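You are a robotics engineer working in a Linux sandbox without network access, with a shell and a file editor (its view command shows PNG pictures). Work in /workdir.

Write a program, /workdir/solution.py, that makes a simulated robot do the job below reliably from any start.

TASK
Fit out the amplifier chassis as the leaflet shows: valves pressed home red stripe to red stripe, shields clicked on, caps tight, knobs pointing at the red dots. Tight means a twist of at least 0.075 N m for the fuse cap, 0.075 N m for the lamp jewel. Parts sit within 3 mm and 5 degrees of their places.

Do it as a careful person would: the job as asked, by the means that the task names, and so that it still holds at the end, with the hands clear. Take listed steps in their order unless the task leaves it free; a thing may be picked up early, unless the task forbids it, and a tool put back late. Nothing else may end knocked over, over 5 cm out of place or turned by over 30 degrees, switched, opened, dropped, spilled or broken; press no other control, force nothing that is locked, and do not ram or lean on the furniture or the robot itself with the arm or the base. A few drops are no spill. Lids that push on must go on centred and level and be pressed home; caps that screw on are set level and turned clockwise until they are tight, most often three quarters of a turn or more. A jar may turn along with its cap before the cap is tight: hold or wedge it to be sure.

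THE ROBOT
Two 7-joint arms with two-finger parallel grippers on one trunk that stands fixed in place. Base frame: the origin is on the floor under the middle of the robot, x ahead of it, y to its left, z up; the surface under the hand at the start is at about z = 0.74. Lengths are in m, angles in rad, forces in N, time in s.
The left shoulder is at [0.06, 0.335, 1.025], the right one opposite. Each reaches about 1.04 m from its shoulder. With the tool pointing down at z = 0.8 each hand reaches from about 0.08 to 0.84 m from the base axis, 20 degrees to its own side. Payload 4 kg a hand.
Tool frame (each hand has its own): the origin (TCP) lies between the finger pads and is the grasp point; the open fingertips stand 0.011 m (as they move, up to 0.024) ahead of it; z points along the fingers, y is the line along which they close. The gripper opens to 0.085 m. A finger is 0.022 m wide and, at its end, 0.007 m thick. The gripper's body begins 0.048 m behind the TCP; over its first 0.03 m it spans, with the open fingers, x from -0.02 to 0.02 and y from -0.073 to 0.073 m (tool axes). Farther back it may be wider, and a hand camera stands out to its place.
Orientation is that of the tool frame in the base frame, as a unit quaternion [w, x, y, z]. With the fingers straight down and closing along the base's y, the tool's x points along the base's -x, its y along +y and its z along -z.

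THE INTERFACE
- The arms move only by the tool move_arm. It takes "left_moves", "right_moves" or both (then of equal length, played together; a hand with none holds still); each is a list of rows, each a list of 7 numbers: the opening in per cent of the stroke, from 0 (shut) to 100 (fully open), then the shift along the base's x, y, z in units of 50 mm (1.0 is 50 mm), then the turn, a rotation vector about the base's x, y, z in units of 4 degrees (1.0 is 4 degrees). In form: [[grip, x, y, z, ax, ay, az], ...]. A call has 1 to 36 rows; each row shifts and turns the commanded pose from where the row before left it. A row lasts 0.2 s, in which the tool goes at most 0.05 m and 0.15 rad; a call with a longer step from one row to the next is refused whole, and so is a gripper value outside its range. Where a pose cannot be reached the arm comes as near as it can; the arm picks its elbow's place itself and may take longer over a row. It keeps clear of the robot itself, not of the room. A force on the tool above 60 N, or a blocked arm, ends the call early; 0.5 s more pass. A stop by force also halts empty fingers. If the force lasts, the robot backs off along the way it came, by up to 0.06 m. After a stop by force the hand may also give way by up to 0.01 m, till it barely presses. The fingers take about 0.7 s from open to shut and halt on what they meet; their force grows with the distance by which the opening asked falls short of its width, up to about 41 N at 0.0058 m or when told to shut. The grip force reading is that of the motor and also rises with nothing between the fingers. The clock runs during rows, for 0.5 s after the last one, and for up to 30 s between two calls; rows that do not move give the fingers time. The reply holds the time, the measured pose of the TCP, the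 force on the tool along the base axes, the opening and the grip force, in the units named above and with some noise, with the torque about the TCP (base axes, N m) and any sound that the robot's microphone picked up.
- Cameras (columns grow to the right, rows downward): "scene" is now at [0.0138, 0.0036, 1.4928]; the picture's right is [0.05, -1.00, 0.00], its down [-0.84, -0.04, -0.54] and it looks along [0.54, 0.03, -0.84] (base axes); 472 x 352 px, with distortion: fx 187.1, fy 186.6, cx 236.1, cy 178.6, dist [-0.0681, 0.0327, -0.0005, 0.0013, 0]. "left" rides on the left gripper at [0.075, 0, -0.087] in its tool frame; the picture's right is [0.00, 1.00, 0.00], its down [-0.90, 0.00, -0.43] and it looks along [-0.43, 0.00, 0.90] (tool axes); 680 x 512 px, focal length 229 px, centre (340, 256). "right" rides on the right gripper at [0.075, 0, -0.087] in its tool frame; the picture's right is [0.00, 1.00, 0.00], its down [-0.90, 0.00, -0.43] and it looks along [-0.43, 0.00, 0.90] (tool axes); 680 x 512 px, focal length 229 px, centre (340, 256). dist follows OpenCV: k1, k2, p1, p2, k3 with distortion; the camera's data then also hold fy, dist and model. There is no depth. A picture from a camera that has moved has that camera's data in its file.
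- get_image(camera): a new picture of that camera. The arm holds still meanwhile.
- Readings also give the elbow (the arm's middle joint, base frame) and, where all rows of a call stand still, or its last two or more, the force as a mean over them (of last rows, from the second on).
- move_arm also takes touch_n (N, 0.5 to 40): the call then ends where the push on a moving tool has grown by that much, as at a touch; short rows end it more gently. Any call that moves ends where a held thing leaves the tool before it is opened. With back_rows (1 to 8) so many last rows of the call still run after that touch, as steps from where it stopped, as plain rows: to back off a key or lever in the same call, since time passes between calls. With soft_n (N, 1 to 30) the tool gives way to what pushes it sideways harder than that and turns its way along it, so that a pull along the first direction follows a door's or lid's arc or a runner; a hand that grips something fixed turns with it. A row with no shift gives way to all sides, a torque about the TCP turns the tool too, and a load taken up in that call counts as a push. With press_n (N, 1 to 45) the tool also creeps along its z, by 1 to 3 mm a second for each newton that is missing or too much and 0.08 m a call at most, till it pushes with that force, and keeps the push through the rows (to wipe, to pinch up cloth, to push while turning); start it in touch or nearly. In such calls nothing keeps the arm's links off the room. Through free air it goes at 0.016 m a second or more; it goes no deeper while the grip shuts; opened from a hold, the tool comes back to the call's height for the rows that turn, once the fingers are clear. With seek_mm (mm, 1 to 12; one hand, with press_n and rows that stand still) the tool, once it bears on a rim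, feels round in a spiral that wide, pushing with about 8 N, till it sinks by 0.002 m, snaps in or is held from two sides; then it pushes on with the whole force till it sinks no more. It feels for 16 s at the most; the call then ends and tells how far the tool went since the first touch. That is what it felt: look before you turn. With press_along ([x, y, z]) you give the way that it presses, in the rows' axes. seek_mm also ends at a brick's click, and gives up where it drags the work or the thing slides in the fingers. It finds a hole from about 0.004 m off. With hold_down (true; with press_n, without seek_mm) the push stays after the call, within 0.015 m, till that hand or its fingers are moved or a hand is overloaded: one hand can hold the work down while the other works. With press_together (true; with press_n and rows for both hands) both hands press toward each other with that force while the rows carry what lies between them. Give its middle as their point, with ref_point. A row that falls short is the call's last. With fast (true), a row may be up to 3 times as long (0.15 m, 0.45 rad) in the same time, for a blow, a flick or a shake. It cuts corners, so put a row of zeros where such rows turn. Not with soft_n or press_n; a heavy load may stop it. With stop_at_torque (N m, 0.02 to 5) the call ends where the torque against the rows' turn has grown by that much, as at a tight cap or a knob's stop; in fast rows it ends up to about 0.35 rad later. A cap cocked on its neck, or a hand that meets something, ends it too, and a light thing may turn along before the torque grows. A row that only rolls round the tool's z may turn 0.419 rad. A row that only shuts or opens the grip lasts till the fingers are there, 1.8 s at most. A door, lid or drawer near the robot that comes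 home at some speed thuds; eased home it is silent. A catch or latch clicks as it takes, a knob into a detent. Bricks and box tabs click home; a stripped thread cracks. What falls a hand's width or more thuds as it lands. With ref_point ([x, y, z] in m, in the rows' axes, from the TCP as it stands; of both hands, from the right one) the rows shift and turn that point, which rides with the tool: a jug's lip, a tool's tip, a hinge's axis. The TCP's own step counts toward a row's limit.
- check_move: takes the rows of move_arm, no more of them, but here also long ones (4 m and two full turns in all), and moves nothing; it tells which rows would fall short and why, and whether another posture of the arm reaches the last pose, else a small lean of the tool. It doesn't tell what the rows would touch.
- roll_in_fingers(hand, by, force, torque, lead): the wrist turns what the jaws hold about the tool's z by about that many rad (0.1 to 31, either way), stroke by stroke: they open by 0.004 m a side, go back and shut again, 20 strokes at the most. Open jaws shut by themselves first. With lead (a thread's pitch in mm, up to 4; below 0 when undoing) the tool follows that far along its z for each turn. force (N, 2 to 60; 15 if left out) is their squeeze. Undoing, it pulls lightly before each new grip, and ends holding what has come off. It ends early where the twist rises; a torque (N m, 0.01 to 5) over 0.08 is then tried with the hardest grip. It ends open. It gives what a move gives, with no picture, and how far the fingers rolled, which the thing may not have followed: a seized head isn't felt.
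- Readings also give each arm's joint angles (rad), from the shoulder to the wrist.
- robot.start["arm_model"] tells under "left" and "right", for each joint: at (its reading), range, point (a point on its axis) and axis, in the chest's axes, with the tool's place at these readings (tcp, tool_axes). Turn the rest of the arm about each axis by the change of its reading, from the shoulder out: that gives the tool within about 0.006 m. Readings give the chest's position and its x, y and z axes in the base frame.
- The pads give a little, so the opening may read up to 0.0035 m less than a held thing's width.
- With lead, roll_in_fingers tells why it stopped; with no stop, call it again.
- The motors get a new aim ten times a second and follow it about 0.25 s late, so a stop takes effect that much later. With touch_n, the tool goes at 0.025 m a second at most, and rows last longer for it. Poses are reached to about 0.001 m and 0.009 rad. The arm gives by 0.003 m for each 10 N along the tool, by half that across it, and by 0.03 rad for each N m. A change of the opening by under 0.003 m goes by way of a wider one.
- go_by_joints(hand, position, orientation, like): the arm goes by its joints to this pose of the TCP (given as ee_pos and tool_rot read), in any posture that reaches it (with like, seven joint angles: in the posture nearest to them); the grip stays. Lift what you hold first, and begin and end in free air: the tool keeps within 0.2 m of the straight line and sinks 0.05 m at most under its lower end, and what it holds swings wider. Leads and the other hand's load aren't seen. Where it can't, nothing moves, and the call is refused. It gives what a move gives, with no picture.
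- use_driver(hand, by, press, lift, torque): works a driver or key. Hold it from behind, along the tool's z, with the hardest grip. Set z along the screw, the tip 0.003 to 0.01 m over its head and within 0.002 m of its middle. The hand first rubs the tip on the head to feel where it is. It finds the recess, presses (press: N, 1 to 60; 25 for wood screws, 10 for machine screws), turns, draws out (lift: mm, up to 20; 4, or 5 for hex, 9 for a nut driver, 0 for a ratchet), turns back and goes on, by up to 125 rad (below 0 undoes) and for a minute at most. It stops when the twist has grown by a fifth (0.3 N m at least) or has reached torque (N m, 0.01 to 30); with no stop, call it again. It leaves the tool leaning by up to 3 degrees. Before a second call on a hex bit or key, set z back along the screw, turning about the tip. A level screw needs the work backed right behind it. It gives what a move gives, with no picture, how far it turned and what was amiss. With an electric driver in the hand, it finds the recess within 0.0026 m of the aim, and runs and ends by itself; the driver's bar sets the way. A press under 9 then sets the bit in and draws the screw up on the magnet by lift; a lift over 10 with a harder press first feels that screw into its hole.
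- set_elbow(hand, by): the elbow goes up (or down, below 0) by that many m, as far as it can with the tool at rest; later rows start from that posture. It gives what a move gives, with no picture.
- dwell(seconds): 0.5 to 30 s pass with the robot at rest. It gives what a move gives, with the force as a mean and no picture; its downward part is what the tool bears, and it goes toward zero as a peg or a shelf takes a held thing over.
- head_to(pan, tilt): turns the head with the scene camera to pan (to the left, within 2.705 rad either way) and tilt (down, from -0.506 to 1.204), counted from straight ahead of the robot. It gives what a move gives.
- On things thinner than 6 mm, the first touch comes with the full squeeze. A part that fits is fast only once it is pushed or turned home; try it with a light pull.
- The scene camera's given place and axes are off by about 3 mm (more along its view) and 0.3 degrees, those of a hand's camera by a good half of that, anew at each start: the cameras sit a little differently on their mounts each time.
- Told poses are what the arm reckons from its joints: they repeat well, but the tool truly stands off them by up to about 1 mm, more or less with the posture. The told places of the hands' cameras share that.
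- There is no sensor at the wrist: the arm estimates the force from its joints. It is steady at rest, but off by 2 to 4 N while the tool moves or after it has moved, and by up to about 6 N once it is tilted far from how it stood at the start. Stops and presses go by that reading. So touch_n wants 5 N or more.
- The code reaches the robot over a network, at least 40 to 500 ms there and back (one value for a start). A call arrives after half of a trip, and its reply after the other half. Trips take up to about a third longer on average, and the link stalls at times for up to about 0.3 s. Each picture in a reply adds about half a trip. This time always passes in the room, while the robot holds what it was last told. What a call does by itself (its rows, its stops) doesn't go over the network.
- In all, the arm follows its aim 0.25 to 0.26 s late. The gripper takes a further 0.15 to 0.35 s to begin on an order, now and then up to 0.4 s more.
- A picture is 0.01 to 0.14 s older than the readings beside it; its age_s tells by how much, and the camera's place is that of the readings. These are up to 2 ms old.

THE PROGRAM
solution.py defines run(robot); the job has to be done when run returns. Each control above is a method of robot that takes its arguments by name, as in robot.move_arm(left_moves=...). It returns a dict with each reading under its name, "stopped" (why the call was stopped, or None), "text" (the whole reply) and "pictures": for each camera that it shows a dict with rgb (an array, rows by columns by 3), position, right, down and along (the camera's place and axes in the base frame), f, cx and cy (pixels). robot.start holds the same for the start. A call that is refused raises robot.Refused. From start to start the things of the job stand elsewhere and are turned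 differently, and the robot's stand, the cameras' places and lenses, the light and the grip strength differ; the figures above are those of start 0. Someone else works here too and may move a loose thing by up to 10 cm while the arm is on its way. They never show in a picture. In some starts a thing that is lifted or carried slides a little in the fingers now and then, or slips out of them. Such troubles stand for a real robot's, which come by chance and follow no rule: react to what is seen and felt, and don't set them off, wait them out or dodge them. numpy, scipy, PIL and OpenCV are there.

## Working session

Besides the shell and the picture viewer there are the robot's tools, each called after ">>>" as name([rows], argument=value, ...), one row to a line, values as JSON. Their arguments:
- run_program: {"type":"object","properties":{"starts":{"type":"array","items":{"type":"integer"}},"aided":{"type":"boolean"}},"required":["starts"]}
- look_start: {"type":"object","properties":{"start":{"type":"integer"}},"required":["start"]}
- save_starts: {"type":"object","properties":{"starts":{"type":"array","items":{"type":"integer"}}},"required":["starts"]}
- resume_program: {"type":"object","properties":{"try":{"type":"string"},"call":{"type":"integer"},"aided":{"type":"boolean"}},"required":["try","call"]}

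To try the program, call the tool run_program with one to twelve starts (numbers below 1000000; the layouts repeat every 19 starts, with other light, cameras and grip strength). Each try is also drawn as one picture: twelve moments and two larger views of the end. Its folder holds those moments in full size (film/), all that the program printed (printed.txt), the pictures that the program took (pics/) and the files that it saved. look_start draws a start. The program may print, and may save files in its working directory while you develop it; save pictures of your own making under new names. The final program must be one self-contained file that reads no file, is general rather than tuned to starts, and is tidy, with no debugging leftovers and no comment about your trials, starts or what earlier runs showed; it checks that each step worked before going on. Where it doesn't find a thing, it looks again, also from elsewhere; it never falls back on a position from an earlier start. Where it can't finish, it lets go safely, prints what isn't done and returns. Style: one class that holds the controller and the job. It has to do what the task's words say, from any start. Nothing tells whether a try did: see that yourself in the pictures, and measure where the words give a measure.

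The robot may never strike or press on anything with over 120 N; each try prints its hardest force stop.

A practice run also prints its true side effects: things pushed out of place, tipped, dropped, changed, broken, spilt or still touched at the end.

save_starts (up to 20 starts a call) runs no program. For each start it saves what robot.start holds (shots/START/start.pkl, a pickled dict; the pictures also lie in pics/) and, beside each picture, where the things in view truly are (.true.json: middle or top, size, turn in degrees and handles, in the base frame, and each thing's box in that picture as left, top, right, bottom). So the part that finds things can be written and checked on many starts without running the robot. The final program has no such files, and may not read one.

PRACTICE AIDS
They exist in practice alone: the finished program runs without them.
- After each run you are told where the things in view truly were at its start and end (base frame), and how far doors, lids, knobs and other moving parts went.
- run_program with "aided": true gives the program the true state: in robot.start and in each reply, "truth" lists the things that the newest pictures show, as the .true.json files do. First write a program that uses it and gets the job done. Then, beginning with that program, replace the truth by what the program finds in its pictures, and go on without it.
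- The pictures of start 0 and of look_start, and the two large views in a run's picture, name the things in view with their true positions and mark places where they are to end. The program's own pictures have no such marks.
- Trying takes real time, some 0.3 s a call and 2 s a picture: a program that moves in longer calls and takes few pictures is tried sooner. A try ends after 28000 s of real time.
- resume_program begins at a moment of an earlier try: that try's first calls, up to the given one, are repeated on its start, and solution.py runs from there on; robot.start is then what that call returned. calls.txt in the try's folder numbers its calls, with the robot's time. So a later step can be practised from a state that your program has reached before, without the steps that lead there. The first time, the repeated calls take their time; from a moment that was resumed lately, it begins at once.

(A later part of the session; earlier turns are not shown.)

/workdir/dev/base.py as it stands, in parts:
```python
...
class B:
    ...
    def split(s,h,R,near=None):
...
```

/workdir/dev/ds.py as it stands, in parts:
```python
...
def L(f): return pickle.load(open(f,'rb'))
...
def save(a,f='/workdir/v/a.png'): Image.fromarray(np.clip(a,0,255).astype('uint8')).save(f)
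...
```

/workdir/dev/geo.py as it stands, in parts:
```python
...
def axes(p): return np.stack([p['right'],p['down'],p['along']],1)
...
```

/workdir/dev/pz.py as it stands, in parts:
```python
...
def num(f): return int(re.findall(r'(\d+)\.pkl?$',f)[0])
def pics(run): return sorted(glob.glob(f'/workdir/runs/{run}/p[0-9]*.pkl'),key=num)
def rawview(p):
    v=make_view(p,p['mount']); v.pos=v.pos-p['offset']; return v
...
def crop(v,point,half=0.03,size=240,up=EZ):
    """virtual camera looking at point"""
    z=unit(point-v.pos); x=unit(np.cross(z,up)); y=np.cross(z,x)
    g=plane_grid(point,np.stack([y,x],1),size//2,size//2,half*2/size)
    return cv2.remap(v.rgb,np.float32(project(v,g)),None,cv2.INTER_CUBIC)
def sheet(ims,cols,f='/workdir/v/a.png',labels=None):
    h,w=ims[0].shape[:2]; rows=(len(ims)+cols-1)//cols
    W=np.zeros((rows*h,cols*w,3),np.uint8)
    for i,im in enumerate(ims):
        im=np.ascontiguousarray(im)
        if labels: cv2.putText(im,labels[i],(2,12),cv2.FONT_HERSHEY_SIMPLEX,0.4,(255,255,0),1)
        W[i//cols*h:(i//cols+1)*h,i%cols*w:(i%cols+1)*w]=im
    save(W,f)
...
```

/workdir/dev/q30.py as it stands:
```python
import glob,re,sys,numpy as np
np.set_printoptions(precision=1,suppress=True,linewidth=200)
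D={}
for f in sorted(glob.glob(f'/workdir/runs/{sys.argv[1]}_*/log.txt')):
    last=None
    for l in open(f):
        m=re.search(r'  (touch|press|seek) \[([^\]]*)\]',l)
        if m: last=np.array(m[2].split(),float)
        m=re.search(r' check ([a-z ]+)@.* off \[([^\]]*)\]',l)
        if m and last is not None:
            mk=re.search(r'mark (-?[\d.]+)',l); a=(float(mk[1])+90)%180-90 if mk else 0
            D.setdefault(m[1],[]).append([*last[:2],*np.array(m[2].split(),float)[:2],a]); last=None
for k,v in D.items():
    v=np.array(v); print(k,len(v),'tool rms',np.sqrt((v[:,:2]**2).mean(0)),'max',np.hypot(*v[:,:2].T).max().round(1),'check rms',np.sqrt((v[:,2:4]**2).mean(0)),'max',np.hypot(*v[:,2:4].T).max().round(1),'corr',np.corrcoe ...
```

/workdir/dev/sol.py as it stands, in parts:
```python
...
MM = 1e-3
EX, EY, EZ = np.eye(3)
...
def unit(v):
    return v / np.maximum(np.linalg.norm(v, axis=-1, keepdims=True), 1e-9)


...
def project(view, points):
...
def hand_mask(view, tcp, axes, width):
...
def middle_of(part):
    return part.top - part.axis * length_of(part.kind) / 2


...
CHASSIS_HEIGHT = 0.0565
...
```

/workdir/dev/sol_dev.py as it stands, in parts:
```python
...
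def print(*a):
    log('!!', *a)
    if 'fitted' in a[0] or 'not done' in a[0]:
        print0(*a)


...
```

>>> run_program(starts=[64,54,39,41,43,46,48,49,32])

```text
start 64: the program ran to its end; ended at 1247 s after 843 calls; force stops 0; side effects: none; picture: runs/020_start64/film.png
truly, at the start (base frame, m): fuse middle [0.34, 0.26, 0.76], turned -92.0 degrees; pilot bulb middle [0.539, 0.338, 0.745], turned 97.0 degrees; fuse cap middle [0.287, -0.153, 0.749], turned 112.0 degrees; lamp jewel middle [0.65, -0.3, 0.751], turned -8.0 degrees; small valve middle [0.455, 0.204, 0.782], turned -127.0 degrees; small valve middle [0.399, 0.258, 0.782], turned -32.0 degrees; small valve middle [0.397, 0.206, 0.782], turned -72.0 degrees; valve shield middle [0.554, -0.205, 0.773], turned -96.0 degrees; valve shield middle [0.525, -0.288, 0.773], turned 108.0 degrees; valve shield middle [0.508, -0.19, 0.773], turned -92.0 degrees; power valve middle [0.665, 0.295, 0.781], turned -53.0 degrees; power valve middle [0.513, 0.202, 0.787], turned -147.0 degrees; rectifier valve middle [0.48, 0.325, 0.757], turned 113.0 degrees; amplifier knob middle [0.325, -0.083, 0.748], turned -67.0 degrees; amplifier knob middle [0.476, -0.254, 0.748], turned -18.0 degrees; amplifier knob middle [0.383, -0.206, 0.748], turned -75.0 degrees
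truly, at the end (base frame, m): fuse middle [0.34, 0.26, 0.76], turned -92.0 degrees; fuse cap middle [0.287, -0.153, 0.749], turned 112.0 degrees; lamp jewel middle [0.65, -0.3, 0.751], turned -8.0 degrees; small valve middle [0.455, 0.204, 0.782], turned -127.0 degrees; small valve middle [0.399, 0.258, 0.782], turned -32.0 degrees; small valve middle [0.397, 0.206, 0.782], turned -72.0 degrees; valve shield middle [0.554, -0.205, 0.773], turned -96.0 degrees; valve shield middle [0.525, -0.288, 0.773], turned 108.0 degrees; valve shield middle [0.508, -0.19, 0.773], turned -92.0 degrees; power valve middle [0.665, 0.295, 0.781], turned -53.0 degrees; power valve middle [0.513, 0.202, 0.787], turned -147.0 degrees; rectifier valve middle [0.48, 0.325, 0.757], turned 113.0 degrees; amplifier knob middle [0.325, -0.083, 0.748], turned -67.0 degrees; amplifier knob middle [0.476, -0.254, 0.748], turned -18.0 degrees; amplifier knob middle [0.383, -0.206, 0.748], turned -75.0 degrees; amplifier knob middle [0.461, -0.21, 0.748], turned 102.0 degrees
not done: bulb, fuse, jewel, fuse cap, small valve, shield, power valve, rectifier, knob

start 54: the program ran to its end; ended at 1386 s after 797 calls; force stops 0; side effects: none; picture: runs/020_start54/film.png
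truly, at the start (base frame, m): fuse middle [0.394, 0.363, 0.76], turned -90.0 degrees; pilot bulb middle [0.323, 0.316, 0.753], turned 125.0 degrees; fuse cap middle [0.383, 0.049, 0.749], turned 53.0 degrees; lamp jewel middle [0.335, -0.247, 0.751], turned -91.0 degrees; small valve middle [0.511, 0.311, 0.782], turned -125.0 degrees; small valve middle [0.453, 0.363, 0.782], turned -30.0 degrees; small valve middle [0.453, 0.311, 0.782], turned -70.0 degrees; valve shield middle [0.62, -0.093, 0.773], turned -91.0 degrees; valve shield middle [0.606, -0.15, 0.773], turned 21.0 degrees; valve shield middle [0.54, -0.091, 0.773], turned -85.0 degrees; power valve middle [0.639, 0.354, 0.781], turned -125.0 degrees; power valve middle [0.569, 0.312, 0.787], turned -145.0 degrees; rectifier valve middle [0.49, 0.464, 0.757], turned -13.0 degrees; amplifier knob middle [0.557, -0.166, 0.748], turned 114.0 degrees; amplifier knob middle [0.384, -0.199, 0.748], turned -55.0 degrees; amplifier knob middle [0.348, -0.064, 0.748], turned -141.0 degrees
truly, at the end (base frame, m): fuse cap middle [0.457, -0.022, 0.823], turned -17.0 degrees; lamp jewel middle [0.457, 0.028, 0.818], turned 5.0 degrees; small valve middle [0.515, 0.18, 0.83], turned -91.0 degrees; small valve middle [0.515, 0.135, 0.83], turned -91.0 degrees; valve shield middle [0.515, 0.18, 0.83], turned -110.0 degrees; valve shield middle [0.515, 0.135, 0.83], turned 101.0 degrees; valve shield middle [0.515, 0.225, 0.83], turned -145.0 degrees; power valve middle [0.515, 0.032, 0.838], turned -91.0 degrees; power valve middle [0.515, 0.082, 0.838], turned -90.0 degrees; rectifier valve middle [0.515, -0.022, 0.845], turned -91.0 degrees; amplifier knob middle [0.457, 0.08, 0.807], turned -92.0 degrees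; amplifier knob middle [0.457, 0.218, 0.807], turned -90.0 degrees; amplifier knob middle [0.457, 0.172, 0.807], turned -89.0 degrees; amplifier knob middle [0.457, 0.126, 0.807], turned -91.0 degrees; black power lead middle [0.365, 0.583, 0.743]; machine head middle [0.423, -0.599, 0.746], turned -100.0 degrees
all parts are fitted

start 39: the program ran to its end; ended at 1713 s after 922 calls; force stops 0; side effects: none; picture: runs/020_start39/film.png
truly, at the start (base frame, m): fuse middle [0.413, 0.322, 0.76], turned -96.0 degrees; pilot bulb middle [0.356, 0.273, 0.753], turned 149.0 degrees; fuse cap middle [0.437, -0.18, 0.749], turned 176.0 degrees; lamp jewel middle [0.348, -0.042, 0.751], turned -131.0 degrees; small valve middle [0.524, 0.259, 0.782], turned -131.0 degrees; small valve middle [0.449, 0.412, 0.769], turned 25.0 degrees; small valve middle [0.418, 0.206, 0.75], turned 145.0 degrees; valve shield middle [0.612, -0.19, 0.773], turned 95.0 degrees; valve shield middle [0.664, -0.244, 0.773], turned 19.0 degrees; valve shield middle [0.555, -0.158, 0.773], turned -92.0 degrees; power valve middle [0.658, 0.307, 0.781], turned -53.0 degrees; power valve middle [0.582, 0.253, 0.787], turned -151.0 degrees; rectifier valve middle [0.53, 0.311, 0.794], turned -71.0 degrees; amplifier knob middle [0.401, -0.08, 0.748], turned -18.0 degrees; amplifier knob middle [0.552, -0.259, 0.748], turned -167.0 degrees; amplifier knob middle [0.351, -0.089, 0.748], turned -44.0 degrees
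truly, at the end (base frame, m): fuse cap middle [0.457, -0.072, 0.823], turned 147.0 degrees; lamp jewel middle [0.457, -0.022, 0.818], turned -1.0 degrees; small valve middle [0.515, 0.085, 0.831], turned -88.0 degrees; valve shield middle [0.515, 0.13, 0.83], turned 155.0 degrees; valve shield middle [0.515, 0.085, 0.83], turned -21.0 degrees; valve shield middle [0.515, 0.175, 0.83], turned -32.0 degrees; power valve middle [0.516, 0.032, 0.838], turned -91.0 degrees; power valve middle [0.516, -0.018, 0.838], turned -91.0 degrees; rectifier valve middle [0.516, -0.072, 0.845], turned -90.0 degrees; amplifier knob middle [0.457, 0.076, 0.807], turned -90.0 degrees; amplifier knob middle [0.457, 0.03, 0.807], turned -89.0 degrees; amplifier knob middle [0.457, 0.122, 0.807], turned -89.0 degrees; amplifier knob middle [0.457, 0.168, 0.807], turned -91.0 degrees; machine head middle [0.423, -0.649, 0.746], turned -100.0 degrees; machine head middle [0.423, -0.578, 0.746], turned -82.0 degrees; black power lead middle [0.365, 0.533, 0.743]
all parts are fitted

start 41: the program ran to its end; ended at 1831 s after 870 calls; force stops 0; side effects: none; picture: runs/020_start41/film.png
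truly, at the start (base frame, m): pilot bulb middle [0.328, 0.259, 0.745], turned -160.0 degrees; fuse cap middle [0.31, -0.181, 0.749], turned 154.0 degrees; lamp jewel middle [0.33, -0.026, 0.751], turned -141.0 degrees; small valve middle [0.456, 0.158, 0.782], turned -125.0 degrees; small valve middle [0.371, 0.246, 0.769], turned 110.0 degrees; small valve middle [0.398, 0.159, 0.782], turned -70.0 degrees; valve shield middle [0.513, -0.284, 0.773], turned -101.0 degrees; valve shield middle [0.572, -0.357, 0.773], turned -77.0 degrees; valve shield middle [0.559, -0.278, 0.773], turned -176.0 degrees; power valve middle [0.631, 0.235, 0.781], turned -94.0 degrees; power valve middle [0.514, 0.158, 0.787], turned -145.0 degrees; rectifier valve middle [0.426, 0.278, 0.758], turned 110.0 degrees; amplifier knob middle [0.418, -0.269, 0.748], turned -66.0 degrees; amplifier knob middle [0.467, -0.309, 0.748], turned 96.0 degrees; amplifier knob middle [0.368, -0.245, 0.748], turned -13.0 degrees; amplifier knob middle [0.341, -0.314, 0.748], turned -113.0 degrees
truly, at the end (base frame, m): fuse cap middle [0.407, -0.172, 0.823], turned -160.0 degrees; lamp jewel middle [0.407, -0.122, 0.818], turned 121.0 degrees; valve shield middle [0.465, 0.03, 0.83], turned -179.0 degrees; valve shield middle [0.465, -0.015, 0.83], turned 122.0 degrees; valve shield middle [0.465, 0.075, 0.83], turned 176.0 degrees; power valve middle [0.465, -0.068, 0.838], turned -94.0 degrees; power valve middle [0.465, -0.118, 0.838], turned -90.0 degrees; rectifier valve middle [0.465, -0.172, 0.845], turned -90.0 degrees; amplifier knob middle [0.407, 0.068, 0.807], turned -90.0 degrees; amplifier knob middle [0.407, -0.07, 0.807], turned -90.0 degrees; amplifier knob middle [0.407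, 0.022, 0.807], turned -89.0 degrees; amplifier knob middle [0.407, -0.024, 0.807], turned -90.0 degrees; tuning button middle [0.327, -0.618, 0.744], turned -75.0 degrees; machine head middle [0.373, -0.678, 0.746], turned -82.0 degrees; tuning button middle [0.326, -0.556, 0.744], turned -90.0 degrees; machine head middle [0.373, -0.749, 0.746], turned -100.0 degrees
all parts are fitted

start 43: the program ran to its end; ended at 1494 s after 967 calls; force stops 0; side effects: none; picture: runs/020_start43/film.png
truly, at the start (base frame, m): fuse middle [0.391, 0.255, 0.76], turned -88.0 degrees; pilot bulb middle [0.32, 0.058, 0.753], turned 34.0 degrees; fuse cap middle [0.35, -0.116, 0.749], turned -40.0 degrees; lamp jewel middle [0.383, 0.109, 0.751], turned -14.0 degrees; small valve middle [0.509, 0.206, 0.782], turned -123.0 degrees; small valve middle [0.487, 0.352, 0.769], turned 36.0 degrees; small valve middle [0.451, 0.205, 0.782], turned -68.0 degrees; valve shield middle [0.694, -0.253, 0.773], turned 67.0 degrees; valve shield middle [0.627, -0.256, 0.773], turned -70.0 degrees; valve shield middle [0.574, -0.207, 0.773], turned -95.0 degrees; power valve middle [0.649, 0.253, 0.755], turned 82.0 degrees; power valve middle [0.567, 0.208, 0.787], turned -143.0 degrees; rectifier valve middle [0.727, 0.342, 0.757], turned -127.0 degrees; amplifier knob middle [0.507, -0.223, 0.748], turned -75.0 degrees; amplifier knob middle [0.403, -0.294, 0.748], turned 105.0 degrees; amplifier knob middle [0.459, -0.2, 0.748], turned 33.0 degrees
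truly, at the end (base frame, m): fuse cap middle [0.457, -0.122, 0.823], turned 95.0 degrees; lamp jewel middle [0.457, -0.072, 0.818], turned 28.0 degrees; valve shield middle [0.515, 0.125, 0.83], turned 97.0 degrees; valve shield middle [0.515, 0.035, 0.83], turned -70.0 degrees; valve shield middle [0.515, 0.08, 0.83], turned 114.0 degrees; power valve middle [0.516, -0.018, 0.838], turned -89.0 degrees; power valve middle [0.515, -0.068, 0.838], turned -91.0 degrees; rectifier valve middle [0.516, -0.122, 0.845], turned -90.0 degrees; amplifier knob middle [0.457, -0.02, 0.807], turned -91.0 degrees; amplifier knob middle [0.457, 0.072, 0.807], turned -90.0 degrees; amplifier knob middle [0.457, 0.118, 0.807], turned -90.0 degrees; amplifier knob middle [0.457, 0.026, 0.807], turned -89.0 degrees; tuning button middle [0.377, -0.568, 0.744], turned -75.0 degrees; machine head middle [0.423, -0.628, 0.746], turned -82.0 degrees; machine head middle [0.423, -0.699, 0.746], turned -100.0 degrees; tuning button middle [0.376, -0.506, 0.744], turned -90.0 degrees
all parts are fitted

start 46: the program ran to its end; ended at 1419 s after 890 calls; force stops 0; side effects: none; picture: runs/020_start46/film.png
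truly, at the start (base frame, m): fuse middle [0.325, 0.216, 0.76], turned -90.0 degrees; pilot bulb middle [0.262, -0.056, 0.753], turned -112.0 degrees; fuse cap middle [0.269, -0.28, 0.749], turned -83.0 degrees; lamp jewel middle [0.236, -0.143, 0.751], turned 154.0 degrees; small valve middle [0.442, 0.164, 0.782], turned -125.0 degrees; small valve middle [0.309, 0.295, 0.751], turned -156.0 degrees; small valve middle [0.384, 0.164, 0.782], turned -70.0 degrees; valve shield middle [0.516, -0.259, 0.773], turned 171.0 degrees; valve shield middle [0.501, -0.319, 0.773], turned -57.0 degrees; valve shield middle [0.464, -0.263, 0.773], turned -95.0 degrees; power valve middle [0.624, 0.239, 0.781], turned 155.0 degrees; power valve middle [0.5, 0.164, 0.787], turned -145.0 degrees; rectifier valve middle [0.442, 0.216, 0.794], turned -65.0 degrees; amplifier knob middle [0.298, -0.161, 0.748], turned -78.0 degrees; amplifier knob middle [0.446, -0.329, 0.748], turned 49.0 degrees; amplifier knob middle [0.329, -0.251, 0.748], turned -90.0 degrees
truly, at the end (base frame, m): fuse cap middle [0.357, -0.172, 0.823], turned 13.0 degrees; lamp jewel middle [0.357, -0.122, 0.818], turned 145.0 degrees; valve shield middle [0.415, 0.075, 0.83], turned -29.0 degrees; valve shield middle [0.415, -0.015, 0.83], turned 33.0 degrees; valve shield middle [0.415, 0.03, 0.83], turned 164.0 degrees; power valve middle [0.415, -0.068, 0.838], turned -90.0 degrees; power valve middle [0.415, -0.118, 0.838], turned -91.0 degrees; rectifier valve middle [0.415, -0.172, 0.845], turned -90.0 degrees; amplifier knob middle [0.357, 0.068, 0.807], turned -90.0 degrees; amplifier knob middle [0.357, -0.07, 0.807], turned -90.0 degrees; amplifier knob middle [0.357, 0.022, 0.807],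 turned -90.0 degrees; amplifier knob middle [0.357, -0.024, 0.807], turned -90.0 degrees; machine head middle [0.323, -0.678, 0.746], turned -82.0 degrees; tuning button middle [0.277, -0.617, 0.744], turned -75.0 degrees; tuning button middle [0.276, -0.556, 0.744], turned -90.0 degrees; pedalboard middle [0.491, 0.534, 0.779], turned -90.0 degrees
all parts are fitted

start 48: the program ran to its end; ended at 1687 s after 948 calls; force stops 0; side effects: none; picture: runs/020_start48/film.png
truly, at the start (base frame, m): fuse middle [0.425, 0.266, 0.76], turned -90.0 degrees; pilot bulb middle [0.37, -0.126, 0.753], turned -5.0 degrees; fuse cap middle [0.405, -0.141, 0.749], turned 2.0 degrees; lamp jewel middle [0.344, 0.092, 0.751], turned 53.0 degrees; small valve middle [0.542, 0.214, 0.782], turned -125.0 degrees; small valve middle [0.45, 0.313, 0.769], turned 72.0 degrees; small valve middle [0.411, 0.136, 0.75], turned -4.0 degrees; valve shield middle [0.66, -0.237, 0.773], turned -91.0 degrees; valve shield middle [0.707, -0.26, 0.773], turned -81.0 degrees; valve shield middle [0.583, -0.222, 0.773], turned -103.0 degrees; power valve middle [0.606, 0.324, 0.781], turned 153.0 degrees; power valve middle [0.6, 0.214, 0.787], turned -145.0 degrees; rectifier valve middle [0.542, 0.266, 0.794], turned -65.0 degrees; amplifier knob middle [0.473, -0.23, 0.748], turned -121.0 degrees; amplifier knob middle [0.522, -0.306, 0.748], turned 138.0 degrees; amplifier knob middle [0.426, -0.25, 0.748], turned -118.0 degrees
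truly, at the end (base frame, m): lamp jewel middle [0.457, -0.072, 0.818], turned -98.0 degrees; valve shield middle [0.515, 0.035, 0.83], turned 28.0 degrees; valve shield middle [0.515, 0.08, 0.83], turned 10.0 degrees; valve shield middle [0.515, 0.125, 0.83], turned 67.0 degrees; power valve middle [0.514, -0.068, 0.838], turned -91.0 degrees; power valve middle [0.515, -0.018, 0.838], turned -91.0 degrees; rectifier valve middle [0.515, -0.122, 0.845], turned -90.0 degrees; amplifier knob middle [0.457, 0.072, 0.807], turned -90.0 degrees; amplifier knob middle [0.457, -0.02, 0.807], turned -91.0 degrees; amplifier knob middle [0.457, 0.118, 0.807], turned -89.0 degrees; amplifier knob middle [0.457, 0.026, 0.807], turned -90.0 degrees; tuning button middle [0.377, -0.568, 0.744], turned -75.0 degrees; machine head middle [0.423, -0.628, 0.746], turned -82.0 degrees; machine head middle [0.423, -0.699, 0.746], turned -100.0 degrees; tuning button middle [0.376, -0.506, 0.744], turned -90.0 degrees; black power lead middle [0.365, 0.483, 0.743]
all parts are fitted

start 49: the program ran to its end; ended at 1583 s after 824 calls; force stops 0; side effects: none; picture: runs/020_start49/film.png
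truly, at the start (base frame, m): pilot bulb middle [0.614, 0.24, 0.753], turned 65.0 degrees; fuse cap middle [0.285, -0.188, 0.749], turned -68.0 degrees; lamp jewel middle [0.317, -0.265, 0.751], turned -30.0 degrees; small valve middle [0.439, 0.178, 0.782], turned -129.0 degrees; small valve middle [0.41, 0.31, 0.757], turned -110.0 degrees; small valve middle [0.381, 0.182, 0.782], turned -74.0 degrees; valve shield middle [0.558, -0.251, 0.773], turned -91.0 degrees; valve shield middle [0.501, -0.33, 0.773], turned 94.0 degrees; valve shield middle [0.507, -0.278, 0.773], turned 4.0 degrees; power valve middle [0.662, 0.234, 0.781], turned 40.0 degrees; power valve middle [0.497, 0.173, 0.787], turned -149.0 degrees; rectifier valve middle [0.443, 0.229, 0.794], turned -69.0 degrees; amplifier knob middle [0.342, -0.195, 0.748], turned -22.0 degrees; amplifier knob middle [0.342, -0.335, 0.748], turned -105.0 degrees; amplifier knob middle [0.376, -0.262, 0.748], turned 20.0 degrees; amplifier knob middle [0.441, -0.347, 0.748], turned -119.0 degrees
truly, at the end (base frame, m): fuse cap middle [0.406, -0.172, 0.823], turned 140.0 degrees; lamp jewel middle [0.406, -0.122, 0.818], turned 70.0 degrees; valve shield middle [0.465, 0.075, 0.83], turned 109.0 degrees; valve shield middle [0.465, -0.015, 0.83], turned -86.0 degrees; valve shield middle [0.465, 0.03, 0.83], turned 24.0 degrees; power valve middle [0.465, -0.068, 0.838], turned -91.0 degrees; power valve middle [0.465, -0.118, 0.838], turned -90.0 degrees; rectifier valve middle [0.465, -0.172, 0.845], turned -90.0 degrees; amplifier knob middle [0.407, 0.022, 0.807], turned -91.0 degrees; amplifier knob middle [0.407, -0.024, 0.807], turned -89.0 degrees; amplifier knob middle [0.407, 0.068, 0.807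], turned -89.0 degrees; amplifier knob middle [0.407, -0.07, 0.807], turned -91.0 degrees; tuning button middle [0.327, -0.618, 0.744], turned -75.0 degrees; machine head middle [0.373, -0.678, 0.746], turned -82.0 degrees; tuning button middle [0.326, -0.556, 0.744], turned -90.0 degrees; machine head middle [0.373, -0.749, 0.746], turned -100.0 degrees
all parts are fitted

start 32: the program ran to its end; ended at 1787 s after 1010 calls; force stops 0; side effects: none; picture: runs/020_start32/film.png
truly, at the start (base frame, m): fuse middle [0.379, 0.263, 0.76], turned -89.0 degrees; pilot bulb middle [0.509, 0.311, 0.745], turned 100.0 degrees; fuse cap middle [0.395, -0.149, 0.749], turned -39.0 degrees; lamp jewel middle [0.373, -0.079, 0.751], turned 160.0 degrees; small valve middle [0.497, 0.213, 0.782], turned -124.0 degrees; small valve middle [0.504, 0.339, 0.75], turned -125.0 degrees; small valve middle [0.439, 0.212, 0.782], turned -69.0 degrees; valve shield middle [0.639, -0.246, 0.773], turned -86.0 degrees; valve shield middle [0.572, -0.259, 0.773], turned -43.0 degrees; valve shield middle [0.553, -0.195, 0.773], turned 88.0 degrees; power valve middle [0.685, 0.27, 0.781], turned 99.0 degrees; power valve middle [0.555, 0.215, 0.787], turned -144.0 degrees; rectifier valve middle [0.496, 0.265, 0.794], turned -64.0 degrees; amplifier knob middle [0.399, -0.204, 0.748], turned -99.0 degrees; amplifier knob middle [0.411, -0.253, 0.748], turned -139.0 degrees; amplifier knob middle [0.485, -0.22, 0.748], turned -46.0 degrees
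truly, at the end (base frame, m): fuse cap middle [0.457, -0.122, 0.823], turned 18.0 degrees; lamp jewel middle [0.457, -0.072, 0.818], turned 32.0 degrees; valve shield middle [0.515, 0.035, 0.83], turned -36.0 degrees; valve shield middle [0.515, 0.125, 0.83], turned 47.0 degrees; valve shield middle [0.515, 0.08, 0.83], turned -51.0 degrees; power valve middle [0.516, -0.018, 0.838], turned -90.0 degrees; power valve middle [0.516, -0.068, 0.838], turned -91.0 degrees; rectifier valve middle [0.515, -0.122, 0.845], turned -90.0 degrees; amplifier knob middle [0.457, 0.118, 0.807], turned -90.0 degrees; amplifier knob middle [0.457, 0.026, 0.807], turned -89.0 degrees; amplifier knob middle [0.457, -0.02, 0.807], turned -89.0 degrees; amplifier knob middle [0.457, 0.072, 0.807], turned -90.0 degrees; tuning button middle [0.377, -0.568, 0.744], turned -75.0 degrees; machine head middle [0.423, -0.628, 0.746], turned -82.0 degrees; machine head middle [0.423, -0.699, 0.746], turned -100.0 degrees; tuning button middle [0.376, -0.506, 0.744], turned -90.0 degrees
all parts are fitted
```

```bash
cd /workdir; grep -E '!!|SLIP|noway|short |REFUSED|push|missed|Trace' runs/020_*/log.txt | grep -vE 'start64|fitted|  check' | cut -c10-170; echo; cut -c1-250 runs/020_start64/log.txt | sed -n '2,40p' | grep -v 'survey right\|thumb nut'
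```

```text
start32/log.txt:208#138 push left [-37 317 -29] [-17.5   0.   87.3] [24.  -1.1  0. ]
start32/log.txt:272#176 push left [-25 320 -28] [ -17.5   -0.  -113.7] [22.  -9.6  0. ]
start32/log.txt:336#214 push left [ -2 310 -28] [-17.5  -0.  101.8] [70.5 14.7  0. ]
start39/log.txt:788#402 push left [-56 181 -28] [-17.5  -0.  -75.1] [-69.6 -18.5   0. ]
start41/log.txt:226#127   noway right [-138  -93   95] [ -0.1 -25.1  45.1] -> [-197  257   -7] [   0.     0.  -134.9] no route [368.9 180. ]
start41/log.txt:464#234 !! fuse: the fuse is not plain to see
start43/log.txt:214#173 !! fuse: the fuse is not plain to see
start43/log.txt:223#185 !! fuse: the fuse is not plain to see
start43/log.txt:288#238 !! jewel: the jewel seems to have been moved
start43/log.txt:298#251 !! jewel: the jewel is not there
start48/log.txt:749#392 push left [-86 180 -28] [-17.5   0.  135.9] [-50.1 -51.7   0. ]
start48/log.txt:812#428 push left [-87 180 -28] [-17.5  -0.  136.3] [-49.8 -52.    0. ]
start48/log.txt:1469#812 !! knob: the knob is not there

78#62 survey left 14 [np.int64(206), -320] [-38 230 -46]
78#62    rectifier[ 14 325 -38]90/1.14 small valve[-10 204 -14]0/1.08 small valve[-68 206 -14]0/1.04 power valve[ 48 202  -9]0/1.04 power valve[200 295 -15]0/1.02 small valve[-66 258 -14]0/0.98 fuse[-125  260  -36]0/0.86 bulb[ 74 337 -52]90/0.84 thum
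114#82 calibrated right 6 [-2.2  0.4  0.1 -0.7  2.1  1. ] [464.3   0.  796.2] 0.01
191#138 seen left bulb@[ 74 338 -52] tilt 90 tr 0.89 sg inf was 0.84
191#138 grasp left slant 90 lay 11.71 [   9.7    2.3 -166.5]
199#142   glimpse 0.73 bulb@[ 74 338 -52] tilt 90 tr 0.91
208#147   shut 0.00 16.20 off [ 1.4 -0.9  4.9] F [1.3, -2.9, 3.0]
208#147   missed off [ 1.4 -0.9  4.9] F [1.3, -2.9, 3.0] [0.43, 0.21, 0.09]
211#149 !! bulb: the fingers missed the bulb
228#162 seen left bulb@[ 73 342 -52] tilt 90 tr 0.91 sg inf was 0.89
228#162 push left [ 76 320 -28] [  17.5    0.  -126.9] [14.4 19.2  0. ]
269#188 search [ 89 324  15] bulb@[ 71 348 -52] tilt 90 tr 0.81
293#200 seen left bulb@[ 71 348 -52] tilt 90 tr 0.99 sg inf was 0.81
293#200 !! bulb: no grip on the bulb
310#212 seen left bulb@[ 71 348 -52] tilt 90 tr 1.03 sg inf was 0.99
310#212 !! bulb: no grip on the bulb
329#224 !! bulb: the bulb is not there
352#239 unclear right bulb@[-146 -392  -52] tilt 90 tr 0.52
352#239 !! bulb: the bulb is not plain to see
411#283 survey left 14 [np.int64(206), np.int64(-216)] [-38 230 -46]
411#283    rectifier[ 14 325 -38]90/1.14 small valve[ -9 204 -14]0/1.12 power valve[201 295 -15]0/1.08 power valve[ 48 202  -9]0/1.04 small valve[-68 206 -14]0/1.03 small valve[-65 258 -14]0/0.98 bulb[ 72 348 -52]90/0.93 fuse[-125  260  -36]0/0.89 fu
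485#329   unwind right [-0.19, 0.429, 0.862, 1.709, -0.353, 1.169, 2.896]
489#330   unwound right [-0.951, 0.36, -0.22, 1.681, 0.082, 1.112, 2.456]
508#342 seen left bulb@[ 71 348 -52] tilt 90 tr 0.97 sg inf was 0.93
508#342 !! bulb: no grip on the bulb
521#354 seen left bulb@[ 71 348 -52] tilt 90 tr 1.01 sg inf was 0.97
521#354 !! bulb: no grip on the bulb
539#366 seen left bulb@[ 71 348 -52] tilt 90 tr 0.96 sg inf was 1.01
539#366 !! bulb: no grip on the bulb
568#381 unclear right bulb@[-145 -393  -52] tilt 90 tr 0.51
568#381 !! bulb: the bulb is not plain to see
644#438 survey left 18 [np.int64(206), np.int64(-216)] [-38 230 -46]
644#438    rectifier[ 14 325 -38]90/1.11 power valve[201 295 -15]0/1.10 small valve[-10 204 -14]0/1.08 small valve[-68 206 -14]0/1.06 power valve[ 49 202  -9]0/1.06 small valve[-66 258 -14]0/1.01 bulb[ 71 348 -52]90/0.90 fuse[-125  260  -36]0/0.86 fu
658#440   unwind left [-0.215, 0.421, 0.812, 1.705, -0.326, 1.159, 2.861]
662#441   unwound left [-0.949, 0.36, -0.218, 1.681, 0.084, 1.108, 2.45]
```

```bash
cd /workdir; grep -E 'power' runs/020_start41/log.txt | cut -c1-170 | tail -12; python dev/q30.py 020
```

```text
100#62    rectifier[-39 328 -38]90/0.99 power valve[ 49 209  -9]0/0.96 small valve[ -8 208 -14]0/0.96 power valve[166 285 -15]0/0.93 small valve[-67 209 -14]0/0.89 jewel[
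1286#589 seen right power valve@[ 50 207  -9] tilt 0 tr 0.90 mark 124.0 sg 0.37 was 0.95
1296#593   glimpse 0.77 power valve@[ 50 207  -9] tilt 0 tr 0.95 mark 124.3
1311#600   load power valve@[  0 -68  68] tilt 0 tr 0.95 mark 179.8 turned 1.85 sg 0.96
1311#600   hover power valve@[  0 -68  68] tilt 0 tr 0.95 mark 179.8 marks 5 [-0.1 -0.3  0. ]
1333#614 check power valve@[  1 -69  41] tilt 0 tr 0.87 mark -180.0 sg 0.44 off [ 1.2 -0.6  0. ] other 0.04 [-0.  -0.7  1.9] 3.20 True
1363#628 seen left power valve@[166 285 -15] tilt 0 tr 0.96 mark 176.7 sg 0.48 was 0.93
1372#632   glimpse 0.79 power valve@[166 285 -15] tilt 0 tr 0.97 mark 176.5
1390#640   load power valve@[  0 -19  68] tilt 0 tr 0.97 mark 179.7 turned -1.13 sg 7.62
1390#640   hover power valve@[  0 -19  68] tilt 0 tr 0.97 mark 179.7 marks 5 [-0.2  0.1  0. ]
1415#654 check power valve@[  1 -19  41] tilt 0 tr 0.79 mark 177.8 sg 0.61 off [ 1.  -0.6  0. ] other 0.04 [ 0.4 -0.4  0.9] 0.97 True
bulb 8 tool rms [0.7 0.7] max 1.5 check rms [0.3 0.2] max 0.9 corr -0.27 mark 
fuse 8 tool rms [0.5 0.3] max 0.9 check rms [0.4 0.4] max 1.0 corr 0.05 mark 
jewel 8 tool rms [0.6 0.5] max 1.1 check rms [0.6 0.5] max 1.2 corr 0.34 mark 
fuse cap 8 tool rms [0.4 0.3] max 0.9 check rms [0.4 0.3] max 0.7 corr -0.08 mark 
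small valve 24 tool rms [0.5 0.6] max 1.4 check rms [0.7 0.5] max 1.6 corr 0.17 mark [-8.  -6.  -4.8 -1.5 -1.2 -1.1 -0.9 -0.9 -0.8 -0.7 -0.3 -0.2 -0.2  0.   0.1  0.6  0.6  0.7  0.8  0.9  1.2  1.3  1.8  2. ]
shield 24 tool rms [0.7 0.6] max 1.8 check rms [0.4 0.4] max 1.1 corr 0.16 mark 
power valve 16 tool rms [1.2 0.7] max 2.1 check rms [1.1 0.5] max 2.8 corr 0.59 mark [-2.2 -1.4 -1.3 -0.7 -0.6 -0.5 -0.3 -0.3 -0.1  0.   0.1  0.3  0.3  2.2  4.9 10.3]
rectifier 8 tool rms [0.7 0.6] max 1.4 check rms [0.7 0.5] max 1.7 corr 0.54 mark [-0.7  0.   0.1  0.1  0.1  0.2  0.5  0.5]
knob 32 tool rms [0.7 0.5] max 1.6 check rms [0.4 0.3] max 1.0 corr -0.05 mark [-2.4 -1.3 -1.2 -1.1 -1.  -0.9 -0.8 -0.7 -0.6 -0.5 -0.5 -0.4 -0.3 -0.3 -0.3 -0.2 -0.2 -0.2  0.   0.   0.2  0.3  0.6  0.6  0.6  0.7  0.7  0.8  0.9  1.1  1.2  1.5]
```

```bash
cd /workdir; ls runs/020_start41 | grep -vE '^(p[0-9]+\.pkl|[a-z]+_[0-9]+\.pk)$'; grep -hE ' check (power|rect).*merr' runs/01[78]_*/log.txt | sed -E 's/.*check (p|r)[a-z ]*@\[ *[-0-9]+ +([-0-9]+).*mark ([-0-9.]+) .*merr ([-0-9.]+).*/\1 \2 \3 \4/' | awk '{m=$3>0?$3-180:$3+180; printf "%s%s:%.1f/%.1f  ", $1,$2,m,m-$4}'; echo; sed -n '/^def find_mark/,$p' src/b_see.py; sed -n '/^MARK/,/^$/p' src/b_see.py
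```

```text
calls.txt
film
film.png
log.txt
pics
printed.txt
solution.py
p-69:-0.5/-1.0  p-17:-2.7/-4.0  p-17:-3.0/-4.0  p-17:1.6/2.0  r-123:1.4/2.0  p-68:-0.2/0.0  p-18:0.1/-0.0  r-122:-0.9/-1.0  p-17:0.0/0.0  p-69:-0.1/0.0  r-123:0.4/-1.0  p-68:0.4/0.0  p-19:-0.1/0.0  r-122:-0.4/-0.0  p-18:0.5/0.0  p-69:0.5/0.0  r-121:0.0/0.0  p-70:0.6/-0.0  p-19:-1.1/-1.0  p-68:-0.1/0.0  p-18:2.2/2.0  r-121:0.2/1.0  
def find_mark(views, part):
    """The direction from the part's axis to its stripe or pointer (None if none shows), and how far off that may be."""
    mark = spot_mark(views, part) if part.kind in MARK and views else None
    if mark is None:
        return None, np.inf
    sights = [(view, polish([view], part.kind, middle_of(part), part.axis, None, 'sidle', (0.25, 0.1))) for view in views]
    return refine_mark(sights, mark)


def match_stripes(views, site, mark):
    """The direction of a seated octal valve's stripe, made finer by where it meets the stripe on the socket."""
    total, amount = 0, 0.3
    for view in views:
        if abs(wrap(bearing(view.pos - site.top) - bearing(mark))) < 25:
            valve, clear = trace_line(view, site, BASE_STRIPE[:4], mark)
            socket, plain = trace_line(view, site, SOCKET_STRIPE, site.mark)
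            weight = min(3 * np.median(clear), 3 * np.median(plain), 1)
            total, amount = total + weight * (np.median(valve) - np.median(socket)) / BASE_STRIPE[0][1], amount + weight
    return turn(EZ, np.degrees(total / amount)) @ mark
MARK = {'small valve': [(s, 10.8, 0) for s in range(12, 46, 4)]
                       + [(47.5, 10.6, 15), (49.7, 9.7, 30), (51.7, 8.3, 45), (52.9, 7, 55), (53.8, 5.5, 60)],
        'power valve': BASE_STRIPE + [(73.3, 15.2, 20), (75.5, 14.3, 30), (77.5, 13.1, 35), (79.4, 11.6, 45),
                                      (81, 9.8, 55), (81.7, 8, 70), (82.2, 6.2, 75)],
        'rectifier': BASE_STRIPE + [(88.1, 18.6, 20), (90.1, 17.6, 30), (92, 16.1, 40), (93.6, 14.1, 50),
                                    (95.1, 11.9, 65), (95.7, 9.6, 80), (96, 7.4, 80)],
        'knob': [(17, r, 90) for r in np.arange(1.2, 8.5, 0.8)]}
# How far above the bench (mm) the foot of a part is when it stands in its hole of the rack.
IN_RACK = {'fuse': 4, 'bulb': 8, 'small valve': 13, 'power valve': 6, 'rectifier': 6}
# What draws the eye to each kind: material, size (mm) and depths under the top (mm) at which it may show.
CUES = {
    'fuse': [('white', 3, (0, 10, 16))],
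    'bulb': [('white', 4, (4,)), ('brass', 4, (21,))],
    'fuse cap': [('black', 8, (7,))],
    'thumb nut': [('black', 8, (4,))],
    'jewel': [('red', 7, (6,))],
    'knob': [('cream', 8, (1, 8, 16))],
    'shield': [('black', 5, (0,)), ('grey', 12, (2, 18, 34, 50))],
    'small valve': [('mirror', 9, (9,)), ('plate', 8, (28,))],
    'power valve': [('mirror', 12, (9,)), ('black', 13, (58,))],
    'rectifier': [('mirror', 12, (9,)), ('brown', 13, (71,))],
}
MODELS = {name: shape(**spec) for name, spec in SHAPES.items()}
MODELS['pins'] = shape(58, sides=[(1, 6, 5, 5), (1, 6, 2, 2)])
```

```bash
cd /workdir; grep -A3 -E ' push ' runs/020_start{32,48,39}/log.txt | cut -c15-200; python - <<'EOF'
import re
for run,a,b in (('020_start48',392,400),('020_start48',428,436),('020_start32',138,146),('020_start32',176,184)):
    print(run,[l.split()[1]+l.split()[3][:5] for l in open(f'/workdir/runs/{run}/calls.txt') if a<=int(l.split()[0])<=b])
EOF
cd dev; export OMP_NUM_THREADS=1 OPENBLAS_NUM_THREADS=1; cat > q31.py <<'EOF'
from pz import *
ims=[];lab=[]
for run,n in (('020_start64',138),('020_start64',200),('020_start32',138),('020_start48',392)):
    S=L(glob.glob(f'/workdir/runs/{run}/[gn]*_{n}.pk')[0]); part=S.get('part') or S['plan'].part; m=middle_of(part)
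    F=[f for f in pics(run) if num(f)<=n+4][-5:]; V=[rawview(L(f)) for f in F]
    for v in sorted(V,key=lambda v:-unit(v.pos-m)[2])[:2]:
        ims.append(crop(v,m,.07,380,EX)); lab.append(f'{run[4:]} {n} {np.int32((m-S["origin"])*1000)}')
sheet(ims,4,labels=lab)
EOF
python q31.py
```

```text
32/log.txt:208#138 push left [-37 317 -29] [-17.5   0.   87.3] [24.  -1.1  0. ]
32/log.txt-251#164 search [-14 330  14] bulb@[ -5 311 -52] tilt 90 tr 0.96
32/log.txt-272#176 seen left bulb@[  6 314 -52] tilt 90 tr 0.90 sg inf was 0.96
32/log.txt:272#176 push left [-25 320 -28] [ -17.5   -0.  -113.7] [22.  -9.6  0. ]
32/log.txt-317#202 search [ -4 324  15] bulb@[  6 314 -52] tilt 90 tr 0.90
32/log.txt-336#214 seen left bulb@[ 13 312 -52] tilt 90 tr 0.84 sg inf was 0.90
32/log.txt:336#214 push left [ -2 310 -28] [-17.5  -0.  101.8] [70.5 14.7  0. ]
32/log.txt-377#240 search [ 64 338  15] bulb@[ 77 328 -52] tilt 90 tr 0.96
32/log.txt-406#258 search [ 13 312 -52] bulb@[ 77 327 -52] tilt 90 tr 0.94
32/log.txt-433#276 search [  6 314 -52] bulb@[ 77 327 -52] tilt 90 tr 0.87

48/log.txt:749#392 push left [-86 180 -28] [-17.5   0.  135.9] [-50.1 -51.7   0. ]
48/log.txt-791#416 search [-86 196  23] small valve@[-104  139  -46] tilt 90 tr 0.85 mark None
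48/log.txt-812#428 seen left small valve@[-104  138  -46] tilt 90 tr 0.90 mark -3.7 sg 5.32 was 0.85
48/log.txt:812#428 push left [-87 180 -28] [-17.5  -0.  136.3] [-49.8 -52.    0. ]
48/log.txt-863#454 search [-134  145   15] small valve@[-122   95  -46] tilt 90 tr 0.83 mark None
48/log.txt-889#472 search [-104  138  -46] small valve@[-121   95  -46] tilt 90 tr 0.84 mark None
48/log.txt-898#474   unwind left [-1.365, 0.48, -0.843, 1.667, 0.382, 1.166, 2.173]

39/log.txt:788#402 push left [-56 181 -28] [-17.5  -0.  -75.1] [-69.6 -18.5   0. ]
39/log.txt-847#431 search [-122  176   15] small valve@[-140  135  -46] tilt 90 tr 0.73 mark -157.7
39/log.txt-874#449 search [-96 157 -46] small valve@[-140  136  -46] tilt 90 tr 0.80 mark -154.6
39/log.txt-908#463 seen right small valve@[-139  136  -46] tilt 90 tr 0.83 mark -155.6 sg 0.63 was 0.80
020_start48 ['749.2get_i', '753.7move_', '754.0check', '757.2move_', '759.8move_', '761.6move_', '762.1check', '766.3move_', '768.4move_']
020_start48 ['812.3get_i', '816.9move_', '817.2check', '821.7move_', '824.5move_', '830.2move_', '831.4move_', '833.2move_', '833.6check']
020_start32 ['208.0get_i', '214.1move_', '214.4check', '217.0move_', '219.8move_', '222.3move_', '223.5move_', '225.3move_', '225.8check']
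020_start32 ['272.2get_i', '278.1move_', '278.3check', '285.1move_', '287.9move_', '290.5move_', '291.7move_', '293.4move_', '294.0check']
```

View /workdir/v/a.png

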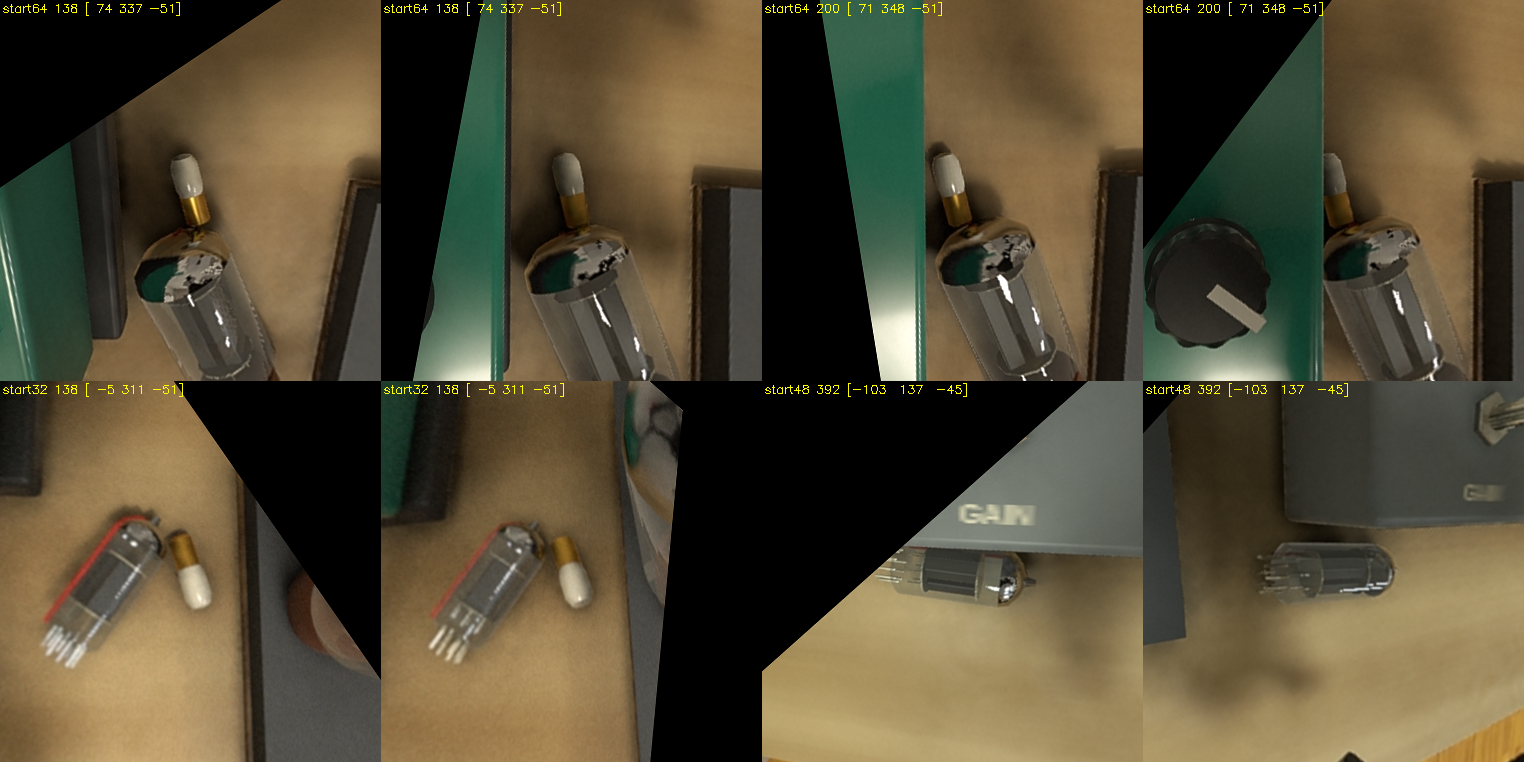

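```bash
cd /workdir/dev; export OMP_NUM_THREADS=1 OPENBLAS_NUM_THREADS=1; cat > q32.py <<'EOF'
from pz import *
run='020_start64'; S=L(f'/workdir/runs/{run}/survey_62.pk'); o=S['origin']-EZ*CHASSIS_HEIGHT
ys=np.arange(300,420,.25); zs=np.arange(90,-.1,-.25); carve=np.zeros((len(zs),len(ys))); n=0; carve2=carve.copy()
for f in pics(run)[6:]:
    p=L(f)
    if p['hand']!='left': continue
    v=rawview(p); c=(v.pos-o)*1000
    if not(20<c[0]<170 and 250<c[1]<470 and c[2]<260): continue
    hid=hand_mask(v,*p['pose'],p['width'])
    G=np.stack(np.broadcast_arrays(115.,ys[None],zs[:,None]),-1)*MM+o
    # move each point along x so the ray stays within the pedal's length
    q=project(v,G); ok=(q[...,0]>0)&(q[...,0]<679)&(q[...,1]>0)&(q[...,1]<511)&((G-v.pos)@v.axes[:,2]>.02)
    rgb=cv2.remap(v.rgb,np.float32(q),None,cv2.INTER_LINEAR).astype(float); h=cv2.remap(np.uint8(hid),np.float32(q),None,cv2.INTER_NEAREST)
    gx=c[0]+(115-c[0])*c[2]/np.maximum(c[2]-zs[:,None],1)
    bench=(rgb[...,0]>1.15*rgb[...,1])&(rgb[...,1]>1.35*rgb[...,2])&ok&(h==0)&(rgb[...,0]>25)
    carve+=bench&(gx<140)&(gx>20); n+=1
print(n)
im=np.uint8(np.clip(carve*60,0,255)); im=cv2.cvtColor(cv2.resize(im,None,fx=2,fy=2),cv2.COLOR_GRAY2RGB)
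for y in range(300,420,10): cv2.line(im,((y-300)*8,0),((y-300)*8,719),(255,0,0) if y%50==0 else (90,90,0))
for z in range(0,90,10): cv2.line(im,(0,(90-z)*8),(959,(90-z)*8),(255,0,0) if z%50==0 else (90,90,0))
save(im,'/workdir/v/a.png')
EOF
python q32.py
```

```text
58
```

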